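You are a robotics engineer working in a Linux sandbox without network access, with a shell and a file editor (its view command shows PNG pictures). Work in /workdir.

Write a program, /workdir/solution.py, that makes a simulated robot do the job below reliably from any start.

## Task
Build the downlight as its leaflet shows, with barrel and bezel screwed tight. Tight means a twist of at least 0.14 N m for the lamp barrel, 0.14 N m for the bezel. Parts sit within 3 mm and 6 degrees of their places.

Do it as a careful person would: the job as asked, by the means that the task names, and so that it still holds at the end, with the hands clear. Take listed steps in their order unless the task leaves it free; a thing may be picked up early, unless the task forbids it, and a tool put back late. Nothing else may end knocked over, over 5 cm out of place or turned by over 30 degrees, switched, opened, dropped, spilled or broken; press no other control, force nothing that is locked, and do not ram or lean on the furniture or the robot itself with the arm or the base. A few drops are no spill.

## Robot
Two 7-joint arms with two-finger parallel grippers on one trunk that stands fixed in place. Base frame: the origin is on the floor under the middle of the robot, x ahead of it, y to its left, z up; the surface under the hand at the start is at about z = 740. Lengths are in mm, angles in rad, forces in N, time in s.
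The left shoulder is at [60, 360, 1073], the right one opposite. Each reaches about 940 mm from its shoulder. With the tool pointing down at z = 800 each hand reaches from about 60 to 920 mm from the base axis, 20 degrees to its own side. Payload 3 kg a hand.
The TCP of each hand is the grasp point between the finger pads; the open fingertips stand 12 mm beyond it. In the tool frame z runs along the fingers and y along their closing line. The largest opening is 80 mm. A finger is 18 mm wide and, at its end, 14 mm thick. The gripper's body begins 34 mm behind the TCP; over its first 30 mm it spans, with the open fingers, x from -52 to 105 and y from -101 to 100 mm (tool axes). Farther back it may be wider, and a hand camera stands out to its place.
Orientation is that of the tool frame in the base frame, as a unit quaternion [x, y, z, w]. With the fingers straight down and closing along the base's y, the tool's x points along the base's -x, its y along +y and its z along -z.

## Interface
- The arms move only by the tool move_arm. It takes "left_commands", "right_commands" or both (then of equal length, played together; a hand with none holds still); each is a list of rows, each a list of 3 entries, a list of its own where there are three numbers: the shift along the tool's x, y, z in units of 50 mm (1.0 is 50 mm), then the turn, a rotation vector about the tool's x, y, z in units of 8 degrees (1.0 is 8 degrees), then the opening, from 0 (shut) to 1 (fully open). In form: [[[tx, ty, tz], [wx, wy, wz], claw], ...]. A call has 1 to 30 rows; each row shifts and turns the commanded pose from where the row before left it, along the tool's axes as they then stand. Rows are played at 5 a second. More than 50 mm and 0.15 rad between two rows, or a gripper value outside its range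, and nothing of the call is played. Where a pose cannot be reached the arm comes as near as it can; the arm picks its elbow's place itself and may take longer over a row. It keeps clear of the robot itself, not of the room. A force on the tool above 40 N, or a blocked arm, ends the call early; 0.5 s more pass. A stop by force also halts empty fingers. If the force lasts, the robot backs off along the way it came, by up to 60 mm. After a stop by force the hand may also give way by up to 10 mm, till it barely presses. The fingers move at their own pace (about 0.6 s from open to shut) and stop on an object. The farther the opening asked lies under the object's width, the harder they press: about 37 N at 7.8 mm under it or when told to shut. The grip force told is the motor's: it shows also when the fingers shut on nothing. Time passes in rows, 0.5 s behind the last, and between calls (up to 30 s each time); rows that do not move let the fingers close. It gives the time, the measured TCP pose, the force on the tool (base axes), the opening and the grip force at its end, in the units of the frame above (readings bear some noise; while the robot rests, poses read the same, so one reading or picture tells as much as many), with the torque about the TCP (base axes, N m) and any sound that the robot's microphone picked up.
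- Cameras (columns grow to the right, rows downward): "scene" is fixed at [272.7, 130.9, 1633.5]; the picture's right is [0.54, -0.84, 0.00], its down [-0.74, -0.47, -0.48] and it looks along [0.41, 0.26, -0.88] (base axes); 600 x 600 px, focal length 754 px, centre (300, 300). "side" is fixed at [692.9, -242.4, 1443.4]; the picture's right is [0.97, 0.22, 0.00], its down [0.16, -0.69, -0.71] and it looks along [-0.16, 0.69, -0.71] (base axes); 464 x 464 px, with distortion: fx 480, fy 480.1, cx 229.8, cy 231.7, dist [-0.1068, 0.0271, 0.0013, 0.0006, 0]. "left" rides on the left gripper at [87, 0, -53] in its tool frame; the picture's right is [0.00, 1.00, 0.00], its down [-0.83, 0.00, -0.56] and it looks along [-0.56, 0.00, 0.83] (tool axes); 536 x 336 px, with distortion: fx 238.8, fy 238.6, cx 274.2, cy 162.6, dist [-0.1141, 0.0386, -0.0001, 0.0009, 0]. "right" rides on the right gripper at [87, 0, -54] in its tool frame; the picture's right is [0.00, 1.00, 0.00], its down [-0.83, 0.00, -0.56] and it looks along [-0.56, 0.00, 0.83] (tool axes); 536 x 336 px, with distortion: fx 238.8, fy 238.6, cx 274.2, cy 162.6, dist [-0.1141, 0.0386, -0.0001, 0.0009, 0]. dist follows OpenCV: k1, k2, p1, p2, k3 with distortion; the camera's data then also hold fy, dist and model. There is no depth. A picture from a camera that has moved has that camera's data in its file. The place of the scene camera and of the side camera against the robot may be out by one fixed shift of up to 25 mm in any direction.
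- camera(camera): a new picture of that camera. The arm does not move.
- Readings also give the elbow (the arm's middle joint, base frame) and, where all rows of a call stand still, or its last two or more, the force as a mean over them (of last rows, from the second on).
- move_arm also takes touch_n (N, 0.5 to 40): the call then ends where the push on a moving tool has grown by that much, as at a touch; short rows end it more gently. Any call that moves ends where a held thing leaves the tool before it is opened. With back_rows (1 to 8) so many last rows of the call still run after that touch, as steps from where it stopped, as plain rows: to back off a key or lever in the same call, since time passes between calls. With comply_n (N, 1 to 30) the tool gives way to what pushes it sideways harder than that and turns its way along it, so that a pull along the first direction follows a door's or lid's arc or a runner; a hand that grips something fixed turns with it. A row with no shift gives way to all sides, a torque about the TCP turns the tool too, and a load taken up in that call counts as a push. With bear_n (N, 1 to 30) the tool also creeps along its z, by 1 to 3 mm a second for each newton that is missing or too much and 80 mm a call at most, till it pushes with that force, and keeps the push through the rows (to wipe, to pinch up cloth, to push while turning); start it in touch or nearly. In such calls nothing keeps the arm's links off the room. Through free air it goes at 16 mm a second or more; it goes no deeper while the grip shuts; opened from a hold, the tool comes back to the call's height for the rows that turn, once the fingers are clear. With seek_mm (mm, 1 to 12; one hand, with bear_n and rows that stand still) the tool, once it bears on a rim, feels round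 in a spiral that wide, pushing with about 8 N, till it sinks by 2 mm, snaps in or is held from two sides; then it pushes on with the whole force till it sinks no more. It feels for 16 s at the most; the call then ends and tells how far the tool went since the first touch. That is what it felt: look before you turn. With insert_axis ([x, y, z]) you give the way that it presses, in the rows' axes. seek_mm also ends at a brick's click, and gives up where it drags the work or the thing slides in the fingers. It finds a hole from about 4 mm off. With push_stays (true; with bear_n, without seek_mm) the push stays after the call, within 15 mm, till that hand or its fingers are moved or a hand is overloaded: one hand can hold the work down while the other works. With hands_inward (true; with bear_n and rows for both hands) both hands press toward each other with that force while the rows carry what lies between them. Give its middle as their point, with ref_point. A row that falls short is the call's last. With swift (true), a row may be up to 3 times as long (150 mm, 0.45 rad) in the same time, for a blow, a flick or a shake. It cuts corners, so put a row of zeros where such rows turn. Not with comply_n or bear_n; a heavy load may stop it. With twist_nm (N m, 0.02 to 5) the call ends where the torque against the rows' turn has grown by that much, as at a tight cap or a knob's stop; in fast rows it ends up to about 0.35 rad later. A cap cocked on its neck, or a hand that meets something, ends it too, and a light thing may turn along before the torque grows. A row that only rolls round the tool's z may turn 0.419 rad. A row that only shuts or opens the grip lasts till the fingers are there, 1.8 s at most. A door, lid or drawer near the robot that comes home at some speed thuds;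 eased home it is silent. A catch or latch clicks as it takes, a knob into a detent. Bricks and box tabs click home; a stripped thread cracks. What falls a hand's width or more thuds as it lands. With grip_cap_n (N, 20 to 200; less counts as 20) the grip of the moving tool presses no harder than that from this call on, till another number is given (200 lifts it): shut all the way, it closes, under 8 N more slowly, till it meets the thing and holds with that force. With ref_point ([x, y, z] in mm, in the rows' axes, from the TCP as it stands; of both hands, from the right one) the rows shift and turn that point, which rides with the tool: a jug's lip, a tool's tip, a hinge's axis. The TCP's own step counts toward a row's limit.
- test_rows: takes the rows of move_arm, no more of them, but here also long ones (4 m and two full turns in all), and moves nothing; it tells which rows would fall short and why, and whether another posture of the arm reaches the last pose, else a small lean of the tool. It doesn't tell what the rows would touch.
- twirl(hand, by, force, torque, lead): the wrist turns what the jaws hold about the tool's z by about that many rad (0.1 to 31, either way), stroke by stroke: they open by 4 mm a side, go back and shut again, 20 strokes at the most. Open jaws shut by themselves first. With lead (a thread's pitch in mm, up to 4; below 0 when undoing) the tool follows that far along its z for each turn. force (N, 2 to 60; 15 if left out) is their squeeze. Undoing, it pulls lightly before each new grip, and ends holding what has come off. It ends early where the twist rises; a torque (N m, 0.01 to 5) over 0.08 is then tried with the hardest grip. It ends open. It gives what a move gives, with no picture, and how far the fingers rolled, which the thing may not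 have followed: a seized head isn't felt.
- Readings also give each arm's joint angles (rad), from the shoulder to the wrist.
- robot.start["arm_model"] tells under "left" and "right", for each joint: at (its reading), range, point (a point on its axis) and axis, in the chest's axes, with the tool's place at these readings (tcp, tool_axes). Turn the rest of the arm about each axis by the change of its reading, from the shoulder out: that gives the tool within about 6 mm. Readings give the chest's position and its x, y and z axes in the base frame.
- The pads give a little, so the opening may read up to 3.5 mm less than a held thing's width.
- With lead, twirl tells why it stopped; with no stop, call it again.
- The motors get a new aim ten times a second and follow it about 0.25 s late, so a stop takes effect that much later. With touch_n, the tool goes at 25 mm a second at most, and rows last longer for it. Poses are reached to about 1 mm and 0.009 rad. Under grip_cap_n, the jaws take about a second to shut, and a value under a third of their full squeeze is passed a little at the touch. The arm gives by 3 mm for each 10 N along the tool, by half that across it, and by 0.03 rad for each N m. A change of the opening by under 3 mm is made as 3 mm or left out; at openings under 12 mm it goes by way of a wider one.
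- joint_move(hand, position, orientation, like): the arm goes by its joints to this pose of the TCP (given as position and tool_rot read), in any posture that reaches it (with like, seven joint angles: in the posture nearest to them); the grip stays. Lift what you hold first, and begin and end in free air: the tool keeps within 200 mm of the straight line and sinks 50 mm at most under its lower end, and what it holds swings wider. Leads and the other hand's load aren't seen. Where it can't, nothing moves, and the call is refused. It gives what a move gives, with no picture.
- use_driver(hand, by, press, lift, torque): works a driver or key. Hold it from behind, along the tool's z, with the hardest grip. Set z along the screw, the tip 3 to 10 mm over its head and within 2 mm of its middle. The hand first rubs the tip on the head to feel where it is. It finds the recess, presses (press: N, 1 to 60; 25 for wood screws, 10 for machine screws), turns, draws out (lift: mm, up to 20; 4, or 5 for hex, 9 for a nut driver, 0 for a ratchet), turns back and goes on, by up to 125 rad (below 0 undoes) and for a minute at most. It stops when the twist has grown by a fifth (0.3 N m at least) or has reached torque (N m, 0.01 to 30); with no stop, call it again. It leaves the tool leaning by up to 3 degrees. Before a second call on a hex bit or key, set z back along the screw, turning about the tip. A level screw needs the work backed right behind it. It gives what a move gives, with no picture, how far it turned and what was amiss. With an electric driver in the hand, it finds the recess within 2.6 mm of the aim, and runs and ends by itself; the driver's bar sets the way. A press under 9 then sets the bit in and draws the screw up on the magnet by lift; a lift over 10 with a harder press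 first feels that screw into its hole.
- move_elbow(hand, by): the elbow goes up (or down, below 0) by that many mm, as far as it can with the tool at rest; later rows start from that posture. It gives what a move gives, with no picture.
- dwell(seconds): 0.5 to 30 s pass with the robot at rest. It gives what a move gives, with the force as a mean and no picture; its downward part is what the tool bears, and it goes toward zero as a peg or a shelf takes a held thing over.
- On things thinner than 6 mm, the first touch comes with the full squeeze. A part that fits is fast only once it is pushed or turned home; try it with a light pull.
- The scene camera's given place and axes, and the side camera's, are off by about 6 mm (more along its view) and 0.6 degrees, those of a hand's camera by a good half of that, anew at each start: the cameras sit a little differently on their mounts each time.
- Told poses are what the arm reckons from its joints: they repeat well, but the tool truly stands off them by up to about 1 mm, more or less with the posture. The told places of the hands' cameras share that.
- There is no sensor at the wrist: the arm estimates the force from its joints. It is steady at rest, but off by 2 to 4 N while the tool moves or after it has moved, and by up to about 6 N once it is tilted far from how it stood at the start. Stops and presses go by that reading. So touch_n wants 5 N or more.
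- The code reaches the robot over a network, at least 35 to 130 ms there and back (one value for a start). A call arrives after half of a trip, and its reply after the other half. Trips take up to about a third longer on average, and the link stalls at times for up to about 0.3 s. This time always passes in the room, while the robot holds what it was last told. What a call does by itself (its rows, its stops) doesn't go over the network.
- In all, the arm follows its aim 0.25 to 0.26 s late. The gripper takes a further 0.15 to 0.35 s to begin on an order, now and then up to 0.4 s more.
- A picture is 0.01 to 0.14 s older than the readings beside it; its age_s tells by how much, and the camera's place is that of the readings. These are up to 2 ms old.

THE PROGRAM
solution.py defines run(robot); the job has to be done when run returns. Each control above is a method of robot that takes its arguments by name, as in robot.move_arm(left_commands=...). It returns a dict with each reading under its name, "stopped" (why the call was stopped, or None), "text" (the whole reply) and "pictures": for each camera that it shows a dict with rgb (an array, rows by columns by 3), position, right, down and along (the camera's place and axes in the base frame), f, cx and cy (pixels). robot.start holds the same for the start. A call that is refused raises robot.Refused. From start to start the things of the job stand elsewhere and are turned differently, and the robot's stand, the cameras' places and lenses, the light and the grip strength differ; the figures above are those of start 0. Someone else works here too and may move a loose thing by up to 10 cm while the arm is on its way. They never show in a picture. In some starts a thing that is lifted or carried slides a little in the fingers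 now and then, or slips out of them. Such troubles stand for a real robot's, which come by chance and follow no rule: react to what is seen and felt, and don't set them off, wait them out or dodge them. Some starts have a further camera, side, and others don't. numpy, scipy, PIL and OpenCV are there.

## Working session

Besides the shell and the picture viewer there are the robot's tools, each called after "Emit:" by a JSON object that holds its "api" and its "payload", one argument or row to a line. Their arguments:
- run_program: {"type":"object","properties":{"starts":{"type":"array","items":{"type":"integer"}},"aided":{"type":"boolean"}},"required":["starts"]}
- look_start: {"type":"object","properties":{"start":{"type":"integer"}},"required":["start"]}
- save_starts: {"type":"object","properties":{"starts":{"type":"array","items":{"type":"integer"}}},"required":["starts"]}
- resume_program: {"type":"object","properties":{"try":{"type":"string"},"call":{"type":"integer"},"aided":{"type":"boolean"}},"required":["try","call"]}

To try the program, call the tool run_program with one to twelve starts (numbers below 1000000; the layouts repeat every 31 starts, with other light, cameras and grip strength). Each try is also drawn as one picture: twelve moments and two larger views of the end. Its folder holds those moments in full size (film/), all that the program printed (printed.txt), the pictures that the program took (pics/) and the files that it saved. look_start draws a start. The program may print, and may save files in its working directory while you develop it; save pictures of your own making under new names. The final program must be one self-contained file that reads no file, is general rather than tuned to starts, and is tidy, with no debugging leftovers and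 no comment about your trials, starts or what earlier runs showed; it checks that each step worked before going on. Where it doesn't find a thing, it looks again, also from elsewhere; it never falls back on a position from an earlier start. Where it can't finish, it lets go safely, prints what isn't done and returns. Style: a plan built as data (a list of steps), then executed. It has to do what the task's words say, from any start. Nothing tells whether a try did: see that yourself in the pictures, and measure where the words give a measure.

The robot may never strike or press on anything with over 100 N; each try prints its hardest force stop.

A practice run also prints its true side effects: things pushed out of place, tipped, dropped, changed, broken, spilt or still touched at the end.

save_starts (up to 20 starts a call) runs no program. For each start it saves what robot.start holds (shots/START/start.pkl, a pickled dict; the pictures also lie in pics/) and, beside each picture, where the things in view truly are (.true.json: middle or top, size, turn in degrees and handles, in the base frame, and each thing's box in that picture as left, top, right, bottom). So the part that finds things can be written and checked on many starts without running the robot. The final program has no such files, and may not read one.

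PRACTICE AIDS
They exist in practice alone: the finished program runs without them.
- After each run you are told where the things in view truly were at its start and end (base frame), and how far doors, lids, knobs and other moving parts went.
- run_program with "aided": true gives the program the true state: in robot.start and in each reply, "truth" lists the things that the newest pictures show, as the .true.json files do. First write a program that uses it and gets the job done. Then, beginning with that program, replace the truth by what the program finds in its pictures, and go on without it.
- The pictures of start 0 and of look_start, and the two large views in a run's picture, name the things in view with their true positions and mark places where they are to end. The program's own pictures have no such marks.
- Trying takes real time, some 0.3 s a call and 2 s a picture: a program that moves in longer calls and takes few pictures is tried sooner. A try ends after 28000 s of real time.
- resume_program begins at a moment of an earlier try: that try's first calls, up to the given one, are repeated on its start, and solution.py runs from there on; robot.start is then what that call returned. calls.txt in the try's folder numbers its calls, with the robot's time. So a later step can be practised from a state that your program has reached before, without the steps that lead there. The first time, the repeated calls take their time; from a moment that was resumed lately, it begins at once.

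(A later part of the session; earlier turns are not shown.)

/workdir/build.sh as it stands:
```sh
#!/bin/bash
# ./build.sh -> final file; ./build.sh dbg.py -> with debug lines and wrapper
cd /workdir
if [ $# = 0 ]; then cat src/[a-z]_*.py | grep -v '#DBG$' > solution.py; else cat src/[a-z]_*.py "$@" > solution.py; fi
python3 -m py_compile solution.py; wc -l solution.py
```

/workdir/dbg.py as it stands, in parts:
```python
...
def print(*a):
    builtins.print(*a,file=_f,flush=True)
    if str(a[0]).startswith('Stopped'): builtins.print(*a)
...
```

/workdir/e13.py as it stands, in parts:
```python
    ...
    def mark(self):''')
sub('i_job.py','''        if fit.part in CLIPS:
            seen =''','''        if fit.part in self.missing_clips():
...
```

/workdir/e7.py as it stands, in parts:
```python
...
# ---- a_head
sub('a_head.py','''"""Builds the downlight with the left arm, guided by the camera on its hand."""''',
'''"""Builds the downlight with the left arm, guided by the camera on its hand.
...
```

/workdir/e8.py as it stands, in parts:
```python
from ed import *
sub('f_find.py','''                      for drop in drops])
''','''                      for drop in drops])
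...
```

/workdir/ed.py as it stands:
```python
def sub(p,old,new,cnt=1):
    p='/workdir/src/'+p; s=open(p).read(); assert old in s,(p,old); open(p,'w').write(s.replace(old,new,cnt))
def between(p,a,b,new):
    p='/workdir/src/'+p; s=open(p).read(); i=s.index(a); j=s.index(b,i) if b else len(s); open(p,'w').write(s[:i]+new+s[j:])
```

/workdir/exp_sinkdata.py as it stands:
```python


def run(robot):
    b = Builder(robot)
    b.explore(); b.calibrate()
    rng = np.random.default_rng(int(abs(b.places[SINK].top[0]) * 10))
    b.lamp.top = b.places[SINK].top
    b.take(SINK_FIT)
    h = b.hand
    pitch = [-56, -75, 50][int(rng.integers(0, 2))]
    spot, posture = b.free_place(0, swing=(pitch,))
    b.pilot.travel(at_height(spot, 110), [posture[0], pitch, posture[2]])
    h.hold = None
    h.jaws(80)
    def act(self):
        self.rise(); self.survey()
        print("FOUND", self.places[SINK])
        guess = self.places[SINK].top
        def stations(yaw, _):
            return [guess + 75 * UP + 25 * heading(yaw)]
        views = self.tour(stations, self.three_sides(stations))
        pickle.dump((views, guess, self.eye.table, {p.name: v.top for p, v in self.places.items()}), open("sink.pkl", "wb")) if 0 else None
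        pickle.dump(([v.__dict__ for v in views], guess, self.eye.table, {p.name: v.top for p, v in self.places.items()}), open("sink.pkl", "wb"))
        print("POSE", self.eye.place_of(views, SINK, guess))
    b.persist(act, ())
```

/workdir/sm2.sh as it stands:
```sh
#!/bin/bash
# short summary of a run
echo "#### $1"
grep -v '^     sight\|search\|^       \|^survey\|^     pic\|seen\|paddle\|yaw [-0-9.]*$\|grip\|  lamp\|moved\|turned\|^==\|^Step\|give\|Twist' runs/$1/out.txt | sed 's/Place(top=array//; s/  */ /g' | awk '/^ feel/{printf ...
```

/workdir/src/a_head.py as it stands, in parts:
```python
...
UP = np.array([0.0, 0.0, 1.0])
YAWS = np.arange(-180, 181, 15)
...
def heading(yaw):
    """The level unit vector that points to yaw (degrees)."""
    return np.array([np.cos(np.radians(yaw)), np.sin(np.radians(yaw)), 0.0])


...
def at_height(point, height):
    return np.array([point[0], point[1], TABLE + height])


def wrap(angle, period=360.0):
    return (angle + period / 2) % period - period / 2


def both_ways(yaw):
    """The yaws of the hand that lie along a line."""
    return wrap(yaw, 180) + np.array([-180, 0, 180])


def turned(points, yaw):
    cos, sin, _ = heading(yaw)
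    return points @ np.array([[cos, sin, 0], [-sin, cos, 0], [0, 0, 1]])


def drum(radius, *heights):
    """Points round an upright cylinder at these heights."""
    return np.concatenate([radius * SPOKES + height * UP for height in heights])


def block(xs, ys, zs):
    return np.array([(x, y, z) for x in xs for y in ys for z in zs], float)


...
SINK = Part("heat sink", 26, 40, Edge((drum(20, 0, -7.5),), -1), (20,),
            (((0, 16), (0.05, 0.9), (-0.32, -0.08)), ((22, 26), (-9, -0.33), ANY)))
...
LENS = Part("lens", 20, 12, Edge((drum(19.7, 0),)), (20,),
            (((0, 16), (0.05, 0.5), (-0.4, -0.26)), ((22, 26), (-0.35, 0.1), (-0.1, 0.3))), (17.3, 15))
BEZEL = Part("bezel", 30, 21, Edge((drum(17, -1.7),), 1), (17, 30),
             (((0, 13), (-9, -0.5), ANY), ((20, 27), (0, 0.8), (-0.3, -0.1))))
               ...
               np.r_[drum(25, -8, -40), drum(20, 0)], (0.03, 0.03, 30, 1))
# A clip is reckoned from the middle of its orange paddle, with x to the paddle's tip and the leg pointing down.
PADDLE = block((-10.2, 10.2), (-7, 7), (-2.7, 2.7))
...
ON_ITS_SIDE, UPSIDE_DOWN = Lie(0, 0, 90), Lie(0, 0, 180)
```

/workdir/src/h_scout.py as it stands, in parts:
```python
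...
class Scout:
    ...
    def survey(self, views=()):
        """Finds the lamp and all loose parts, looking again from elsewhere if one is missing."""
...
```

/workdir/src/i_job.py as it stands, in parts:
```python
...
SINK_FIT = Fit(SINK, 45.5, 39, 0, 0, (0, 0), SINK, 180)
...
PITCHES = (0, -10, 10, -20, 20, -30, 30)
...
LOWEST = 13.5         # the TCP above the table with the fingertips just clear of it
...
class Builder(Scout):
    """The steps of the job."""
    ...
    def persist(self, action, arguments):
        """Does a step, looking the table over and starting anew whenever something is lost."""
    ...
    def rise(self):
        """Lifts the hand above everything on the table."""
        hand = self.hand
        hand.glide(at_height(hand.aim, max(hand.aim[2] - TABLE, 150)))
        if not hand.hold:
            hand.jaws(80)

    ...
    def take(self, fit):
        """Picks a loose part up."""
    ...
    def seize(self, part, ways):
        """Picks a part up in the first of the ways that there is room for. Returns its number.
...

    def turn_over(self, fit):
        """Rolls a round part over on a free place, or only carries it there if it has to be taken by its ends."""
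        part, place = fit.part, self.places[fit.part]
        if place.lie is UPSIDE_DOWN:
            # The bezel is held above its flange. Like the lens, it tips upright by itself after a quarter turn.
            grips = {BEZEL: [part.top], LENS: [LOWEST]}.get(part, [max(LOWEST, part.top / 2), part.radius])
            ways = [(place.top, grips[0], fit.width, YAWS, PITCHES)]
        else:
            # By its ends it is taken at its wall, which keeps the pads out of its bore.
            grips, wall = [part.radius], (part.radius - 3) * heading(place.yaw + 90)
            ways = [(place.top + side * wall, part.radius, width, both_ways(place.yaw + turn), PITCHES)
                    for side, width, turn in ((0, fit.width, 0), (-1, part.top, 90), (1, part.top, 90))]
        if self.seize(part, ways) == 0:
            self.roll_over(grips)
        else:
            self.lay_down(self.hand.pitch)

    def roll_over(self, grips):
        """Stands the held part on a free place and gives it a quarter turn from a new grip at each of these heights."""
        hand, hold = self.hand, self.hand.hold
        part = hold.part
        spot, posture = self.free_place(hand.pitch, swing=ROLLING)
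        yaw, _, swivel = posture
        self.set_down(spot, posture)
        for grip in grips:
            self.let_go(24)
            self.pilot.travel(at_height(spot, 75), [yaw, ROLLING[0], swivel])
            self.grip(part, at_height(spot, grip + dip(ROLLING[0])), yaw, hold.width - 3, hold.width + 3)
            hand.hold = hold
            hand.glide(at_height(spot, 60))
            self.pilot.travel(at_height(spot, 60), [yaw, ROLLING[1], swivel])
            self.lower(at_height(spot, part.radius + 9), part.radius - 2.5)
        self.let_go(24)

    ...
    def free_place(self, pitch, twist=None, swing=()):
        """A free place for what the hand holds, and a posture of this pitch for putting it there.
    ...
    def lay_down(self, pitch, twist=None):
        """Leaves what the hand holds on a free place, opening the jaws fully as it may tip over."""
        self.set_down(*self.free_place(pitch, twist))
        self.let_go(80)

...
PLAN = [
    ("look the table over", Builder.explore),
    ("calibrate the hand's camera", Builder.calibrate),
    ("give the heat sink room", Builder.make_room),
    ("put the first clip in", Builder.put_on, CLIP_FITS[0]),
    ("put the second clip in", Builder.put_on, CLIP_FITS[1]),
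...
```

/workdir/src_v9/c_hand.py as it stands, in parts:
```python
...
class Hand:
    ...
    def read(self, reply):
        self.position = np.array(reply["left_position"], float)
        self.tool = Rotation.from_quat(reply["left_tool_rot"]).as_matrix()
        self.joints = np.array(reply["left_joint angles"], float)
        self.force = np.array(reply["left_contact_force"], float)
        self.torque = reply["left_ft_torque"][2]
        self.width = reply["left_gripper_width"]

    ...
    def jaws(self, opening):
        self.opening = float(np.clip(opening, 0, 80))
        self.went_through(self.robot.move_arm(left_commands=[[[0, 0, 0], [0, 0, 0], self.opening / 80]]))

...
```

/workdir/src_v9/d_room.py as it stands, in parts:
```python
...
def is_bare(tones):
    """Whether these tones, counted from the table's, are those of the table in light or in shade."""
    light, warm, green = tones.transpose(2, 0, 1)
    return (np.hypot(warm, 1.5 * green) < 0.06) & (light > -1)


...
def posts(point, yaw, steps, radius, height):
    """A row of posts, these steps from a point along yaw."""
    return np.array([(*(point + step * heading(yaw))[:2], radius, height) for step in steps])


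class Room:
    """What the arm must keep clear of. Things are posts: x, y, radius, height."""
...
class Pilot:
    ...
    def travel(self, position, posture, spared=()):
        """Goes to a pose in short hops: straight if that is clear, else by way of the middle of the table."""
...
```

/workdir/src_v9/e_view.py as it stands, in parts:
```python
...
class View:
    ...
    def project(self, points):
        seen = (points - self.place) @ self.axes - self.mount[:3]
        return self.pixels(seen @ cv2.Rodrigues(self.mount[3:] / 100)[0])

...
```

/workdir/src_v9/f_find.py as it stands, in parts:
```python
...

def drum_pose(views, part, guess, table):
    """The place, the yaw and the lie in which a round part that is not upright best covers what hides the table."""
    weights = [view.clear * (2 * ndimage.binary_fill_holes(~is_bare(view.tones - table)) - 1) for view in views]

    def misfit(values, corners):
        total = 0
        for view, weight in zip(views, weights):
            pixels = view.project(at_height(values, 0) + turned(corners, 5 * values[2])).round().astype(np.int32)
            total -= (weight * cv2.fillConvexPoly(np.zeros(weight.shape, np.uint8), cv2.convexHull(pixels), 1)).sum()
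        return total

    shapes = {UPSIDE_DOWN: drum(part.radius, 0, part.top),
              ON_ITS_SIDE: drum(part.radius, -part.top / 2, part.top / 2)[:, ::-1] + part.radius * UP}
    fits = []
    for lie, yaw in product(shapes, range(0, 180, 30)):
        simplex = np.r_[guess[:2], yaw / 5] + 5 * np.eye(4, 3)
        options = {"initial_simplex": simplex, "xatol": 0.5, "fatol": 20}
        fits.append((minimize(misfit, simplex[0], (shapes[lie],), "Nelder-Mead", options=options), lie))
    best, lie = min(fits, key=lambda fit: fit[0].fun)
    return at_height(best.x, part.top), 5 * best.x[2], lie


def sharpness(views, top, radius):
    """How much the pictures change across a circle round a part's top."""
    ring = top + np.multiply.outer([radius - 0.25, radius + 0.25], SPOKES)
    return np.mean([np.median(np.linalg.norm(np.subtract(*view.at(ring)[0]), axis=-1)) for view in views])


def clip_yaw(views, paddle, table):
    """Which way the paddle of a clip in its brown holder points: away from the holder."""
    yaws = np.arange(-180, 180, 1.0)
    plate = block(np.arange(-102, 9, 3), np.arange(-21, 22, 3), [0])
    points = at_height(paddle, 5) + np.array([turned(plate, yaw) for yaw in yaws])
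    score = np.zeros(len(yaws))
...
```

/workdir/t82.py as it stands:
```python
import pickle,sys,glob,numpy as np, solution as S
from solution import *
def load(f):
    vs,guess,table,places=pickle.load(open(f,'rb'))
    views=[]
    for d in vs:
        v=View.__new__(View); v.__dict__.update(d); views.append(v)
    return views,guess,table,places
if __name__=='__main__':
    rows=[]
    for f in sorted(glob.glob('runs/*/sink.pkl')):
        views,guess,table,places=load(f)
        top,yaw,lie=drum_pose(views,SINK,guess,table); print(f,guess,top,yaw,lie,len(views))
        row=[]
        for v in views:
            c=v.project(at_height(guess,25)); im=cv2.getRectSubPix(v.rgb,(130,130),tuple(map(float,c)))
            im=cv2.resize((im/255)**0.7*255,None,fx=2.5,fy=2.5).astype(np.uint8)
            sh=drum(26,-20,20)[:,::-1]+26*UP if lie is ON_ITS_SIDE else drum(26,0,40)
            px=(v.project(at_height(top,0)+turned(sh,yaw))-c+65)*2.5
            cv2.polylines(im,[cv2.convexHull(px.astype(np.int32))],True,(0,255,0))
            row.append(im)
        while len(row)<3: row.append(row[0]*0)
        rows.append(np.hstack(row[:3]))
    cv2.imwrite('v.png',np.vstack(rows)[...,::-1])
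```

View /workdir/v.png

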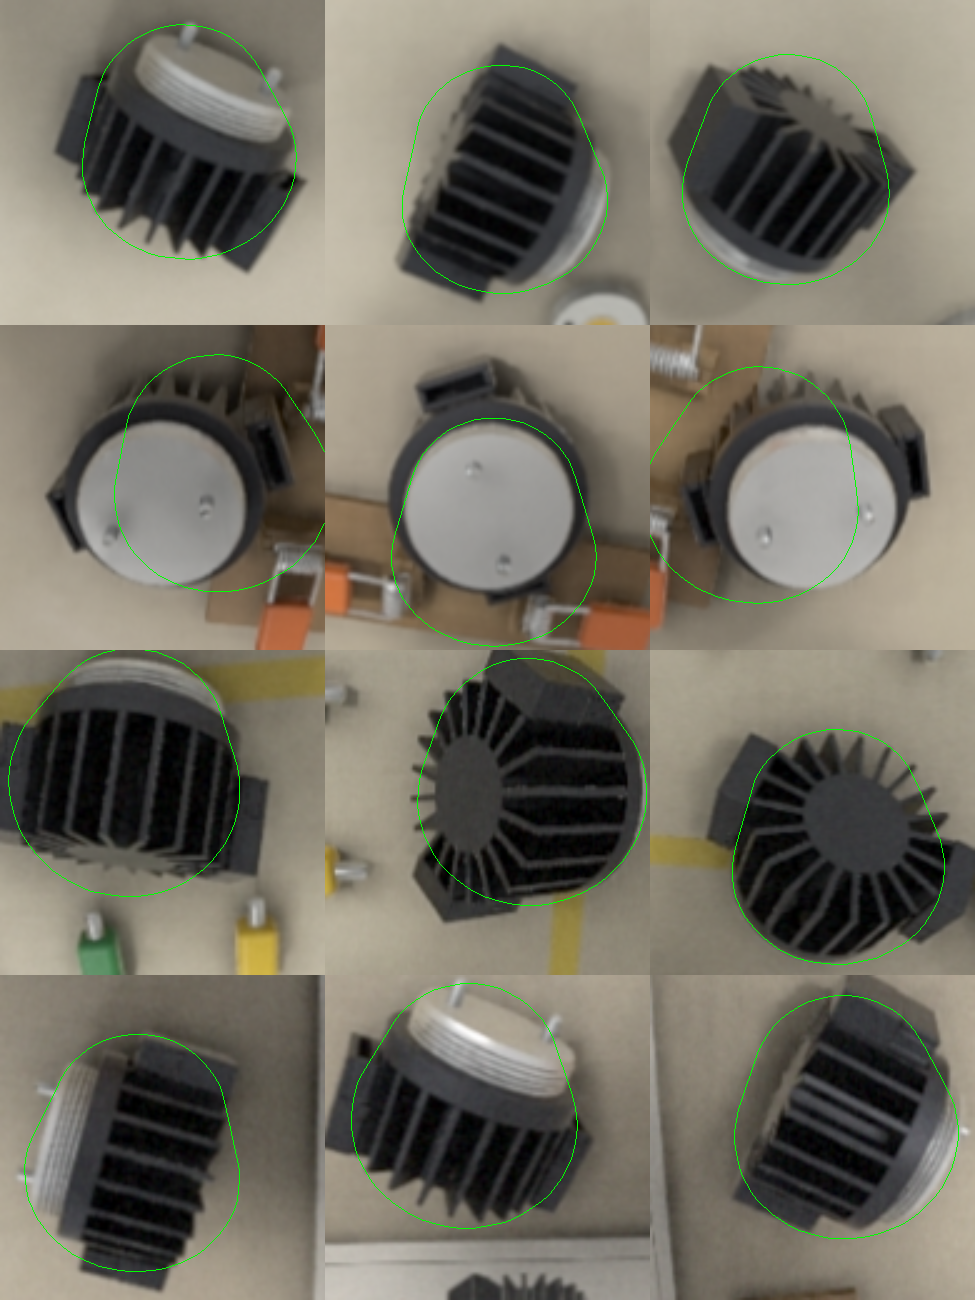

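```bash
cd /workdir && python3 - <<'E'
from ed import sub, between
between('f_find.py','def drum_pose(','def sharpness(','''def drum_pose(views, part, guess, table):
    """The place, the yaw and the lie in which a round part that is not upright best covers what hides the table.

    Of the heat sink only what is black counts. If it lies on its side, its yaw points to its foot."""
    if part is SINK:
        solids, masks = BLACK_BODY, [view.tones[..., 0] < table[0] - 0.8 for view in views]
    else:
        solids, masks = [drum(part.radius, 0, part.top)], [~is_bare(view.tones - table) for view in views]
    weights = [view.clear * (2 * ndimage.binary_fill_holes(mask) - 1) for view, mask in zip(views, masks)]

    def misfit(values, shape):
        total = 0
        for view, weight in zip(views, weights):
            covered = np.zeros(weight.shape, np.uint8)
            for corners in shape:
                pixels = view.project(at_height(values, 0) + turned(corners, 5 * values[2])).round().astype(np.int32)
                cv2.fillConvexPoly(covered, cv2.convexHull(pixels), 1)
            total -= (weight * covered).sum()
        return total

    shapes = {UPSIDE_DOWN: [solid * [1, 1, -1] + part.top * UP for solid in solids],
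              ON_ITS_SIDE: [solid[:, [2, 0, 1]] * [-1, 1, 1] + [part.top / 2, 0, part.radius] for solid in solids]}
    fits = []
    for lie, yaw in product(shapes, range(0, 360 if part is SINK else 180, 30)):
        simplex = np.r_[guess[:2], yaw / 5] + 5 * np.eye(4, 3)
        options = {"initial_simplex": simplex, "xatol": 0.5, "fatol": 20}
        fits.append((minimize(misfit, simplex[0], (shapes[lie],), "Nelder-Mead", options=options), lie))
    best, lie = min(fits, key=lambda fit: fit[0].fun)
    print("   fits", sorted((int(fit.fun), int(wrap(5 * fit.x[2])), lie.roll) for fit, lie in fits)[:14])  #DBG
    return at_height(best.x, part.top), 5 * best.x[2], lie


''')
sub('a_head.py','''# A clip is reckoned''','''BLACK_BODY = (drum(25, 0, 32), block((-32, 32), (-9, 9), (0, 24)))   # of the heat sink, from its foot
# A clip is reckoned''')
E
sed -i 's/pitch = \[-56, -75, 50\].*/pitch = -56/; s/b.explore(); b.calibrate()/b.persist(Builder.explore, ()); b.persist(Builder.calibrate, ())/; s/at_height(spot, 110)/at_height(spot, rng.uniform(70, 150))/' exp_sinkdata.py
./build.sh dbg.py; python3 - <<'E'
s=open('t82.py').read()
s=s.replace('''            sh=drum(26,-20,20)[:,::-1]+26*UP if lie is ON_ITS_SIDE else drum(26,0,40)
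            px=(v.project(at_height(top,0)+turned(sh,yaw))-c+65)*2.5
            cv2.polylines(im,[cv2.convexHull(px.astype(np.int32))],True,(0,255,0))
''','''            m=cv2.resize(cv2.getRectSubPix(np.float32(v.tones[...,0]<table[0]-0.8),(130,130),tuple(map(float,c))),None,fx=2.5,fy=2.5)>.5
            im[m,2]=np.minimum(255,im[m,2].astype(int)+70)
            for so in BLACK_BODY:
                sh=so[:,[2,0,1]]*[-1,1,1]+[20,0,26] if lie is ON_ITS_SIDE else so*[1,1,-1]+40*UP
                px=(v.project(at_height(top,0)+turned(sh,yaw))-c+65)*2.5
                cv2.polylines(im,[cv2.convexHull(px.astype(np.int32))],True,(0,255,0))
''').replace("from solution import *","from solution import *\nimport builtins; print=S.print=builtins.print")
open('t82.py','w').write(s)
E
time python3 t82.py
```

```text
1821 solution.py
   fits [(-11749, -115, 90), (-11730, -115, 90), (-11699, -116, 90), (-11665, -116, 90), (-11648, -117, 90), (-11417, 60, 90), (-11409, 59, 90), (-11408, 60, 90), (-11407, 58, 90), (-11406, 58, 90), (-11398, 59, 90), (-11391, 60, 90), (-9773, -35, 180), (-9773, 144, 180)]
runs/070_start2/sink.pkl [567. 185. 780.] [574.67 191.78 780.  ] 244.27671742612912 Lie(height=0, tilt=0, roll=90) 3
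   fits [(-11125, -177, 90), (-11108, 179, 90), (-11095, 179, 90), (-10948, -95, 180), (-10948, 84, 180), (-10905, -90, 180), (-10905, 89, 180), (-10895, -97, 180), (-10895, 82, 180), (-10880, -97, 180), (-10880, 82, 180), (-10840, -97, 180), (-10840, 82, 180), (-10768, -99, 180)]
runs/070_start5/sink.pkl [640.89 333.21 780.  ] [677.19 349.39 780.  ] 182.0440934103264 Lie(height=0, tilt=0, roll=90) 3
   fits [(-18623, -110, 90), (-18608, -109, 90), (-18607, -109, 90), (-18606, -109, 90), (-18587, -112, 90), (-18387, -21, 180), (-18387, 158, 180), (-18379, -21, 180), (-18379, 158, 180), (-18371, -21, 180), (-18371, 158, 180), (-18362, -22, 180), (-18362, 157, 180), (-18348, -20, 180)]
runs/070_start6/sink.pkl [718.34  39.   780.  ] [714.12  53.09 780.  ] 249.56711263871455 Lie(height=0, tilt=0, roll=90) 3
   fits [(-14746, -27, 90), (-14742, -27, 90), (-14732, -30, 90), (-14715, -29, 90), (-14698, -30, 90), (-14697, -28, 90), (-14227, 150, 90), (-14217, 150, 90), (-14192, 150, 90), (-14186, 147, 90), (-14180, 151, 90), (-14173, 150, 90), (-13492, -116, 180), (-13492, -116, 180)]
runs/070_start9/sink.pkl [771.12 274.   780.  ] [763.5  270.94 780.  ] 332.9735452585342 Lie(height=0, tilt=0, roll=90) 3
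real	0m4.185s
user	0m4.308s
sys	0m0.072s
```

View /workdir/v.png

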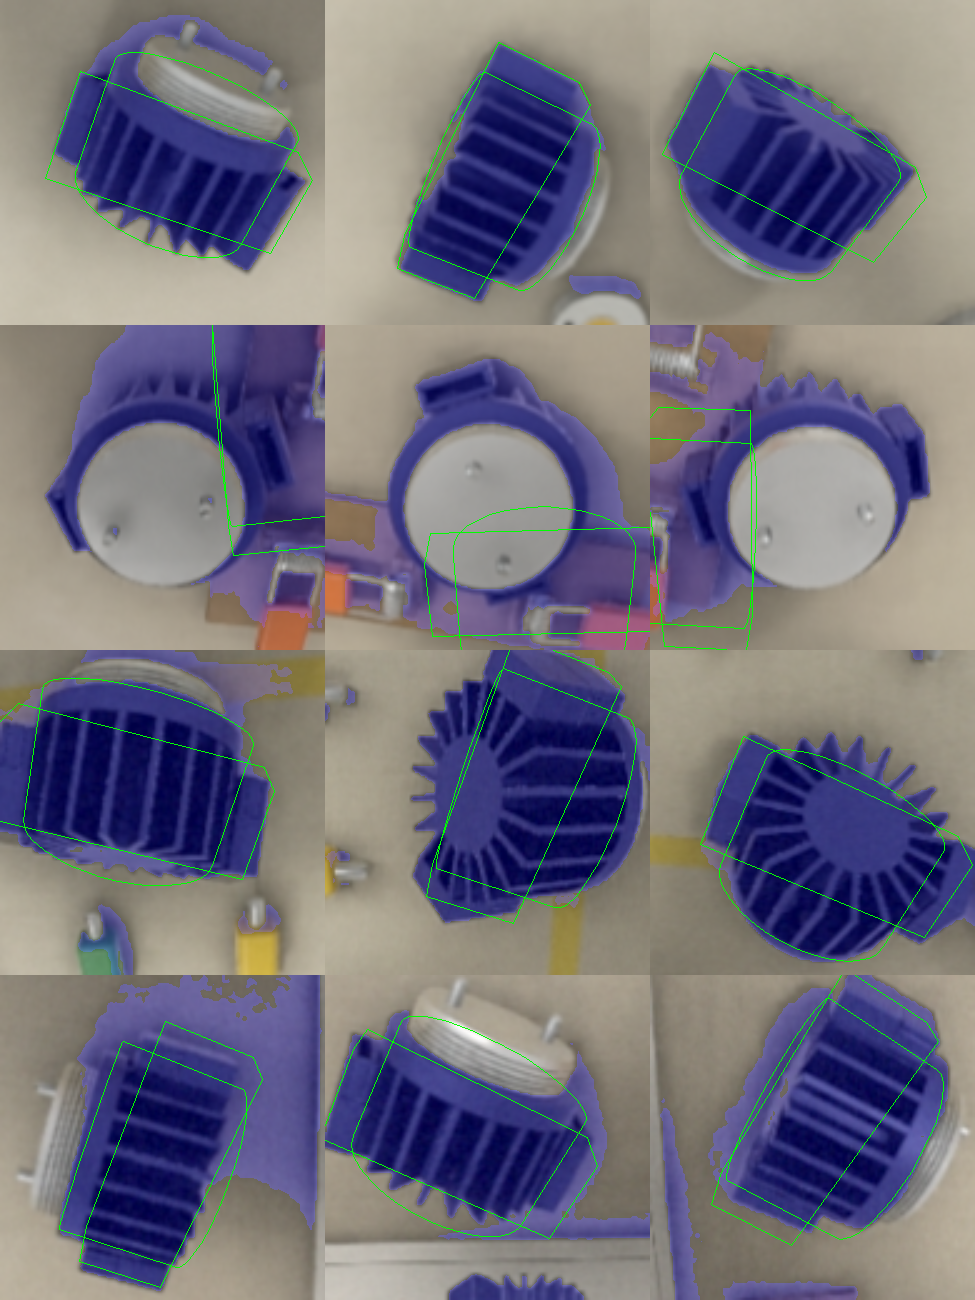

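```bash
cd /workdir && python3 - <<'E'
from ed import sub, between
sub('f_find.py','''        solids, masks = BLACK_BODY, [view.tones[..., 0] < table[0] - 0.8 for view in views]
''','''        solids, masks = BLACK_BODY, [((view.tones - table)[..., :2] < [-0.6, -0.06]).all(-1) for view in views]
''')
between('i_job.py','    def turn_over(self, fit):','    def roll_over(','''    def turn_over(self, fit):
        """Rolls a round part over on a free place, or only carries it there if it cannot be taken in the way for that."""
        part, place = fit.part, self.places[fit.part]
        width = 62 if part is SINK else fit.width   # the heat sink is taken across its pockets
        if place.lie is UPSIDE_DOWN:
            # The bezel is held above its flange. Like the lens, it tips upright by itself after a quarter turn.
            grips = {BEZEL: [part.top], LENS: [LOWEST]}.get(part, [max(LOWEST, part.top / 2), part.radius])
            ways = [(place.top, grips[0], width, YAWS, PITCHES)]
        else:
            # By its ends it is taken at its wall, which keeps the pads out of its bore.
            grips, wall, along = [part.radius], (part.radius - 3) * heading(place.yaw + 90), both_ways(place.yaw)
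            footward = [yaw for yaw in along if part is not SINK or abs(wrap(yaw - place.yaw)) < 1]
            ways = [(place.top, part.radius, width, yaws, PITCHES) for yaws in (footward, along)] + [
                (place.top + side * wall, part.radius, part.top, both_ways(place.yaw + 90), PITCHES) for side in (-1, 1)]
        if self.seize(part, ways) == 0:
            self.roll_over(grips)
        else:
            self.lay_down(self.hand.pitch, place.yaw - self.hand.yaw)

''')
sub('i_job.py','''yaw, hold.width - 3, hold.width + 3)
            hand.hold = hold
''','''yaw, hold.width - 15, hold.width + 15)
            hand.hold = replace(hold, width=hand.width)
''')
E
sed -i 's/np.float32(v.tones\[...,0\]<table\[0\]-0.8)/np.float32(((v.tones - table)[..., :2] < [-0.6, -0.06]).all(-1))/' t82.py
cat > exp_sink.py <<'E'


def run(robot):
    b = Builder(robot)
    b.lifted = SINK
    b.rise()
    b.hand.park_other = lambda: None
    b.room.posts["sink"] = np.array([[803., 164, 36, 0]])
    b.persist(Builder.explore, ())
    del b.room.posts["sink"]
    b.calibrated = True
    b.eye.mount[:] = [3.34, 2.72, -1.42, 0.43, 0.13, 0.03]
    b.eye.shift = np.array([0.41, 0.65, -0.13])
    b.survey()
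    for number, (words, action, *arguments) in enumerate(PLAN[2:4]):
        print(f"Step {number + 1}: {words}.")
        b.persist(action, arguments)
E
./build.sh dbg.py; python3 t82.py | cut -c1-330; sed -i 's/^    b.room.posts\["sink"\].*//; s/^    del b.room.*//' exp_sink.py; ./build.sh exp_sink.py dbg.py; sed -n 46,56p runs/069_start160/calls.txt
```

```text
1823 solution.py
   fits [(-8509, -114, 90), (-8503, -117, 90), (-8489, -116, 90), (-8477, -115, 90), (-8473, -116, 90), (-7958, 61, 90), (-7950, 62, 90), (-7940, 57, 90), (-7938, 59, 90), (-7934, 59, 90), (-7930, 58, 90), (-7922, 60, 90), (-6820, -25, 180), (-6820, 154, 180)]
runs/070_start2/sink.pkl [567. 185. 780.] [574.83 191.93 780.  ] 245.14689508211816 Lie(height=0, tilt=0, roll=90) 3
   fits [(1996, 123, 90), (2006, 124, 90), (2007, 126, 90), (2020, 123, 90), (2104, -53, 90), (2126, -58, 90), (2169, -55, 90), (2185, -68, 90), (2228, -70, 90), (2244, -159, 180), (2244, 20, 180), (2262, -158, 180), (2262, 21, 180), (2273, -159, 180)]
runs/070_start5/sink.pkl [640.89 333.21 780.  ] [645.17 331.48 780.  ] 123.7125611851086 Lie(height=0, tilt=0, roll=90) 3
   fits [(-14958, -112, 90), (-14954, -111, 90), (-14943, -111, 90), (-14942, -112, 90), (-14933, -112, 90), (-14892, -110, 90), (-14786, -24, 180), (-14786, 155, 180), (-14779, -26, 180), (-14779, 153, 180), (-14777, -27, 180), (-14777, 152, 180), (-14773, -25, 180), (-14773, 154, 180)]
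runs/070_start6/sink.pkl [718.34  39.   780.  ] [713.87  52.79 780.  ] 247.40062715645757 Lie(height=0, tilt=0, roll=90) 3
   fits [(-9703, -21, 90), (-9694, -19, 90), (-9682, -21, 90), (-9670, -19, 90), (-9658, -19, 90), (-8750, 167, 90), (-8741, 162, 90), (-8723, 166, 90), (-8718, 165, 90), (-8715, 164, 90), (-8695, 165, 90), (-8547, 147, 90), (-7098, -111, 180), (-7098, 68, 180)]
runs/070_start9/sink.pkl [771.12 274.   780.  ] [759.97 269.12 780.  ] 338.7253703243978 Lie(height=0, tilt=0, roll=90) 3
1840 solution.py
46 63.7 s move_arm
47 63.7 s camera
48 64.9 s move_arm
49 66.4 s move_arm
50 67.9 s joint_move
51 68.6 s move_arm
52 70.0 s move_arm
53 71.9 s joint_move
54 73.5 s joint_move
55 73.6 s camera
56 75.8 s joint_move
```

Emit:
{"api": "resume_program", "payload": {
  "try": "069_start160",
  "call": 53,
  "aided": true
}}

```text
start 160: the program ran to its end; ended at 441 s after 241 calls; force stops 0; side effects: none; picture: runs/071_start160/film.png
truly, at the start (base frame, mm): heat sink middle [718.0, 216.0, 763.0], turned 11.0 degrees; led module middle [795.0, 221.0, 744.0], turned 16.0 degrees; spring clip middle [666.0, 287.0, 754.0], turned -103.0 degrees; spring clip middle [684.0, 362.0, 754.0], turned 77.0 degrees; reflector middle [549.0, 185.0, 750.0], turned -49.0 degrees; frosted lens middle [522.0, 345.0, 746.0], turned -11.0 degrees; lamp barrel middle [675.0, 138.0, 757.0], turned -15.0 degrees; bezel middle [768.0, 128.0, 750.0], turned 106.0 degrees; blue plug middle [538.0, -22.0, 746.0], turned 90.0 degrees; clip holder middle [675.0, 325.0, 748.0], turned -103.0 degrees; red plug middle [590.0, -22.0, 746.0], turned 90.0 degrees; green plug middle [642.0, -22.0, 746.0], turned 90.0 degrees; yellow plug middle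 [694.0, -22.0, 746.0], turned 90.0 degrees
truly, at the end (base frame, mm): heat sink middle [803.0, 164.0, 765.0], turned -22.0 degrees; led module middle [804.0, 217.0, 744.0], turned 6.0 degrees; spring clip middle [666.0, 287.0, 754.0], turned -103.0 degrees; spring clip middle [684.0, 362.0, 754.0], turned 77.0 degrees; reflector middle [549.0, 185.0, 750.0], turned -49.0 degrees; frosted lens middle [522.0, 345.0, 746.0], turned -11.0 degrees; lamp barrel middle [675.0, 138.0, 757.0], turned -15.0 degrees; bezel middle [766.0, 122.0, 750.0], turned 103.0 degrees; yellow plug middle [694.0, -22.0, 746.0], turned 90.0 degrees; green plug middle [642.0, -22.0, 746.0], turned 90.0 degrees; red plug middle [590.0, -22.0, 746.0], turned 90.0 degrees; clip holder middle [675.0, 325.0, 748.0], turned -103.0 degrees; blue plug middle [538.0, -22.0, 746.0], turned 90.0 degrees; downlight leaflet middle [1001.0, 243.0, 873.0], turned -96.0 degrees
Stopped CRASH Traceback (most recent call last):
  File "solution.py", line 1838, in run
    try: _run(_Spy(robot))
         ~~~~^^^^^^^^^^^^^
  File "solution.py", line 1805, in run
    b.persist(Builder.explore, ())
    ~~~~~~~~~^^^^^^^^^^^^^^^^^^^^^
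  File "solution.py", line 1260, in persist
    raise Failed(reason)
<run_path>.Failed: the heat sink is not to be seen
```

```bash
cd /workdir && grep "stray\|heat" runs/071_start160/out.txt | head -4 | cut -c1-150; python3 - <<'E'
s=open('exp_sink.py').read()
s=s.replace("def run(robot):","""_ct = Room.chart_things


def _ct2(self, *a):
    self.posts["x"] = np.array([[803., 164, 45, 0]])
    _ct(self, *a)
    del self.posts["x"]


Room.chart_things = _ct2


def run(robot):""")
open('exp_sink.py','w').write(s)
E
./build.sh exp_sink.py dbg.py
```

```text
   search heat sink 0.05 [796.03 -73.   740.  ]
   stray 0.29 [791.53 179.   754.  ]
   search heat sink 0.04 [794.53 -73.   740.  ]
   stray 0.31 [791.53 182.   754.  ]
1852 solution.py
```

Emit:
{"api": "resume_program", "payload": {
  "try": "069_start160",
  "call": 53,
  "aided": true
}}

```text
start 160: the program ran to its end; ended at 284 s after 177 calls; force stops 0; side effects: none; picture: runs/072_start160/film.png
truly, at the start (base frame, mm): heat sink middle [718.0, 216.0, 763.0], turned 11.0 degrees; led module middle [795.0, 221.0, 744.0], turned 16.0 degrees; spring clip middle [666.0, 287.0, 754.0], turned -103.0 degrees; spring clip middle [684.0, 362.0, 754.0], turned 77.0 degrees; reflector middle [549.0, 185.0, 750.0], turned -49.0 degrees; frosted lens middle [522.0, 345.0, 746.0], turned -11.0 degrees; lamp barrel middle [675.0, 138.0, 757.0], turned -15.0 degrees; bezel middle [768.0, 128.0, 750.0], turned 106.0 degrees; blue plug middle [538.0, -22.0, 746.0], turned 90.0 degrees; clip holder middle [675.0, 325.0, 748.0], turned -103.0 degrees; red plug middle [590.0, -22.0, 746.0], turned 90.0 degrees; green plug middle [642.0, -22.0, 746.0], turned 90.0 degrees; yellow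 plug middle [694.0, -22.0, 746.0], turned 90.0 degrees
truly, at the end (base frame, mm): heat sink middle [754.0, 276.0, 763.0], turned 60.0 degrees; led module middle [804.0, 217.0, 744.0], turned 6.0 degrees; spring clip middle [666.0, 288.0, 754.0], turned -103.0 degrees; spring clip middle [777.0, 316.0, 762.0], turned 60.0 degrees; reflector middle [549.0, 185.0, 750.0], turned -49.0 degrees; frosted lens middle [522.0, 345.0, 746.0], turned -11.0 degrees; lamp barrel middle [675.0, 138.0, 757.0], turned -15.0 degrees; bezel middle [766.0, 121.0, 750.0], turned 103.0 degrees; clip holder middle [675.0, 325.0, 748.0], turned -103.0 degrees; downlight leaflet middle [1001.0, 243.0, 873.0], turned -96.0 degrees; yellow plug middle [694.0, -22.0, 746.0], turned 90.0 degrees; green plug middle [642.0, -22.0, 746.0], turned 90.0 degrees; red plug middle [590.0, -22.0, 746.0], turned 90.0 degrees; blue plug middle [538.0, -22.0, 746.0], turned 90.0 degrees
```

```bash
cd /workdir && ./sm2.sh 072_start160; grep "pic" runs/072_start160/out.txt | awk '{$1="";$2="";$3="";$4=""; print}' | uniq | cut -c1-100 | head
```

```text
#### 072_start160
 stray 0.76 [800.81 158. 754. ]
room 544.0 908.80821559393 480.0
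 stray 0.7 [802.81 153. 754. ]
 upright? 0 3 [0. 0. 0.] []
 fits [(-10049, -107, 90), (-10036, -108, 90), (-10029, -107, 90), (-10019, -109, 90), (-10014, -108, 90), (-9477, 68, 90), (-9458, 70, 90), (-9450, 70, 90), (-9449, 68, 
examined heat sink ([800.33, 161.23, 780. ]), yaw=252.54235194234883, lie=Lie(height=0, tilt=0, roll=90))
seize heat sink 0 [-107.46 0. -0.5 ] 62 26
lay down [753.81 279. 740. ] [-90. 0. -0.5]
 STOP move_arm stopped in row 1 (left hand): the held thing left the tool; the commanded pose is now the measured one time_s: 197.8 left_position: [753.8, 279.1, 763.9] l
 Looking again: the heat sink slips out of the fingers.
 upright? 3 3 [-0.14 -0.29 -0.23] []
examined heat sink ([753.91, 275.2 , 780. ]), yaw=0.0, lie=Lie(height=20, tilt=0, roll=0))
site [-1.0, 15.0, -26.0, -6.0, -24.0, -26.0] (array([758.81, 284. , 780. ]), 60) 17.07118270654712

take first clip [77. 0. -0.5] put {0.0,0.0:-0.0}
    ('sink', 803, 164, 765, -22, 90)
    ('sink', 754, 276, 763, 60, 0)
    ('sink', 754, 276, 763, 60, 0) ('clip', 772, 306, 872, 60, 0)
    ('sink', 754, 276, 763, 60, 0) ('clip', 750, 267, 847, 60, 0)
    ('sink', 754, 276, 763, 60, 0) ('clip', 777, 316, 762, 60, 4)
```

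```bash
cd /workdir && cat > exp_sink2.py <<'E'


def run(robot):
    global drum_pose
    b = Builder(robot)
    b.persist(Builder.explore, ()); b.persist(Builder.calibrate, ())
    seed = int(abs(b.places[SINK].top[0]))
    rng = np.random.default_rng(seed)
    b.lamp.top = b.places[SINK].top
    b.persist(lambda b: b.take(SINK_FIT), ())
    h = b.hand
    spot, posture = b.free_place(0, swing=(-56,))
    b.pilot.travel(at_height(spot, rng.uniform(65, 90)), [posture[0], -56, posture[2]])
    h.hold = None
    h.jaws(80)
    b.rise()
    flip, real = [rng.random() < 0.5], drum_pose
    def wrong(views, part, guess, table):
        top, yaw, lie = real(views, part, guess, table)
        pickle.dump(([v.__dict__ for v in views], guess, table, {}), open(f"sink{lie.roll}.pkl", "wb"))
        if flip[0]:
            flip[0] = False
            print("FLIP")
            yaw += 180
        return top, yaw, lie
    drum_pose = wrong
    b.survey()
    b.persist(Builder.make_room, ())
    print("DONE", b.lamp)
E
./build.sh exp_sink2.py dbg.py
```

```text
1852 solution.py
```

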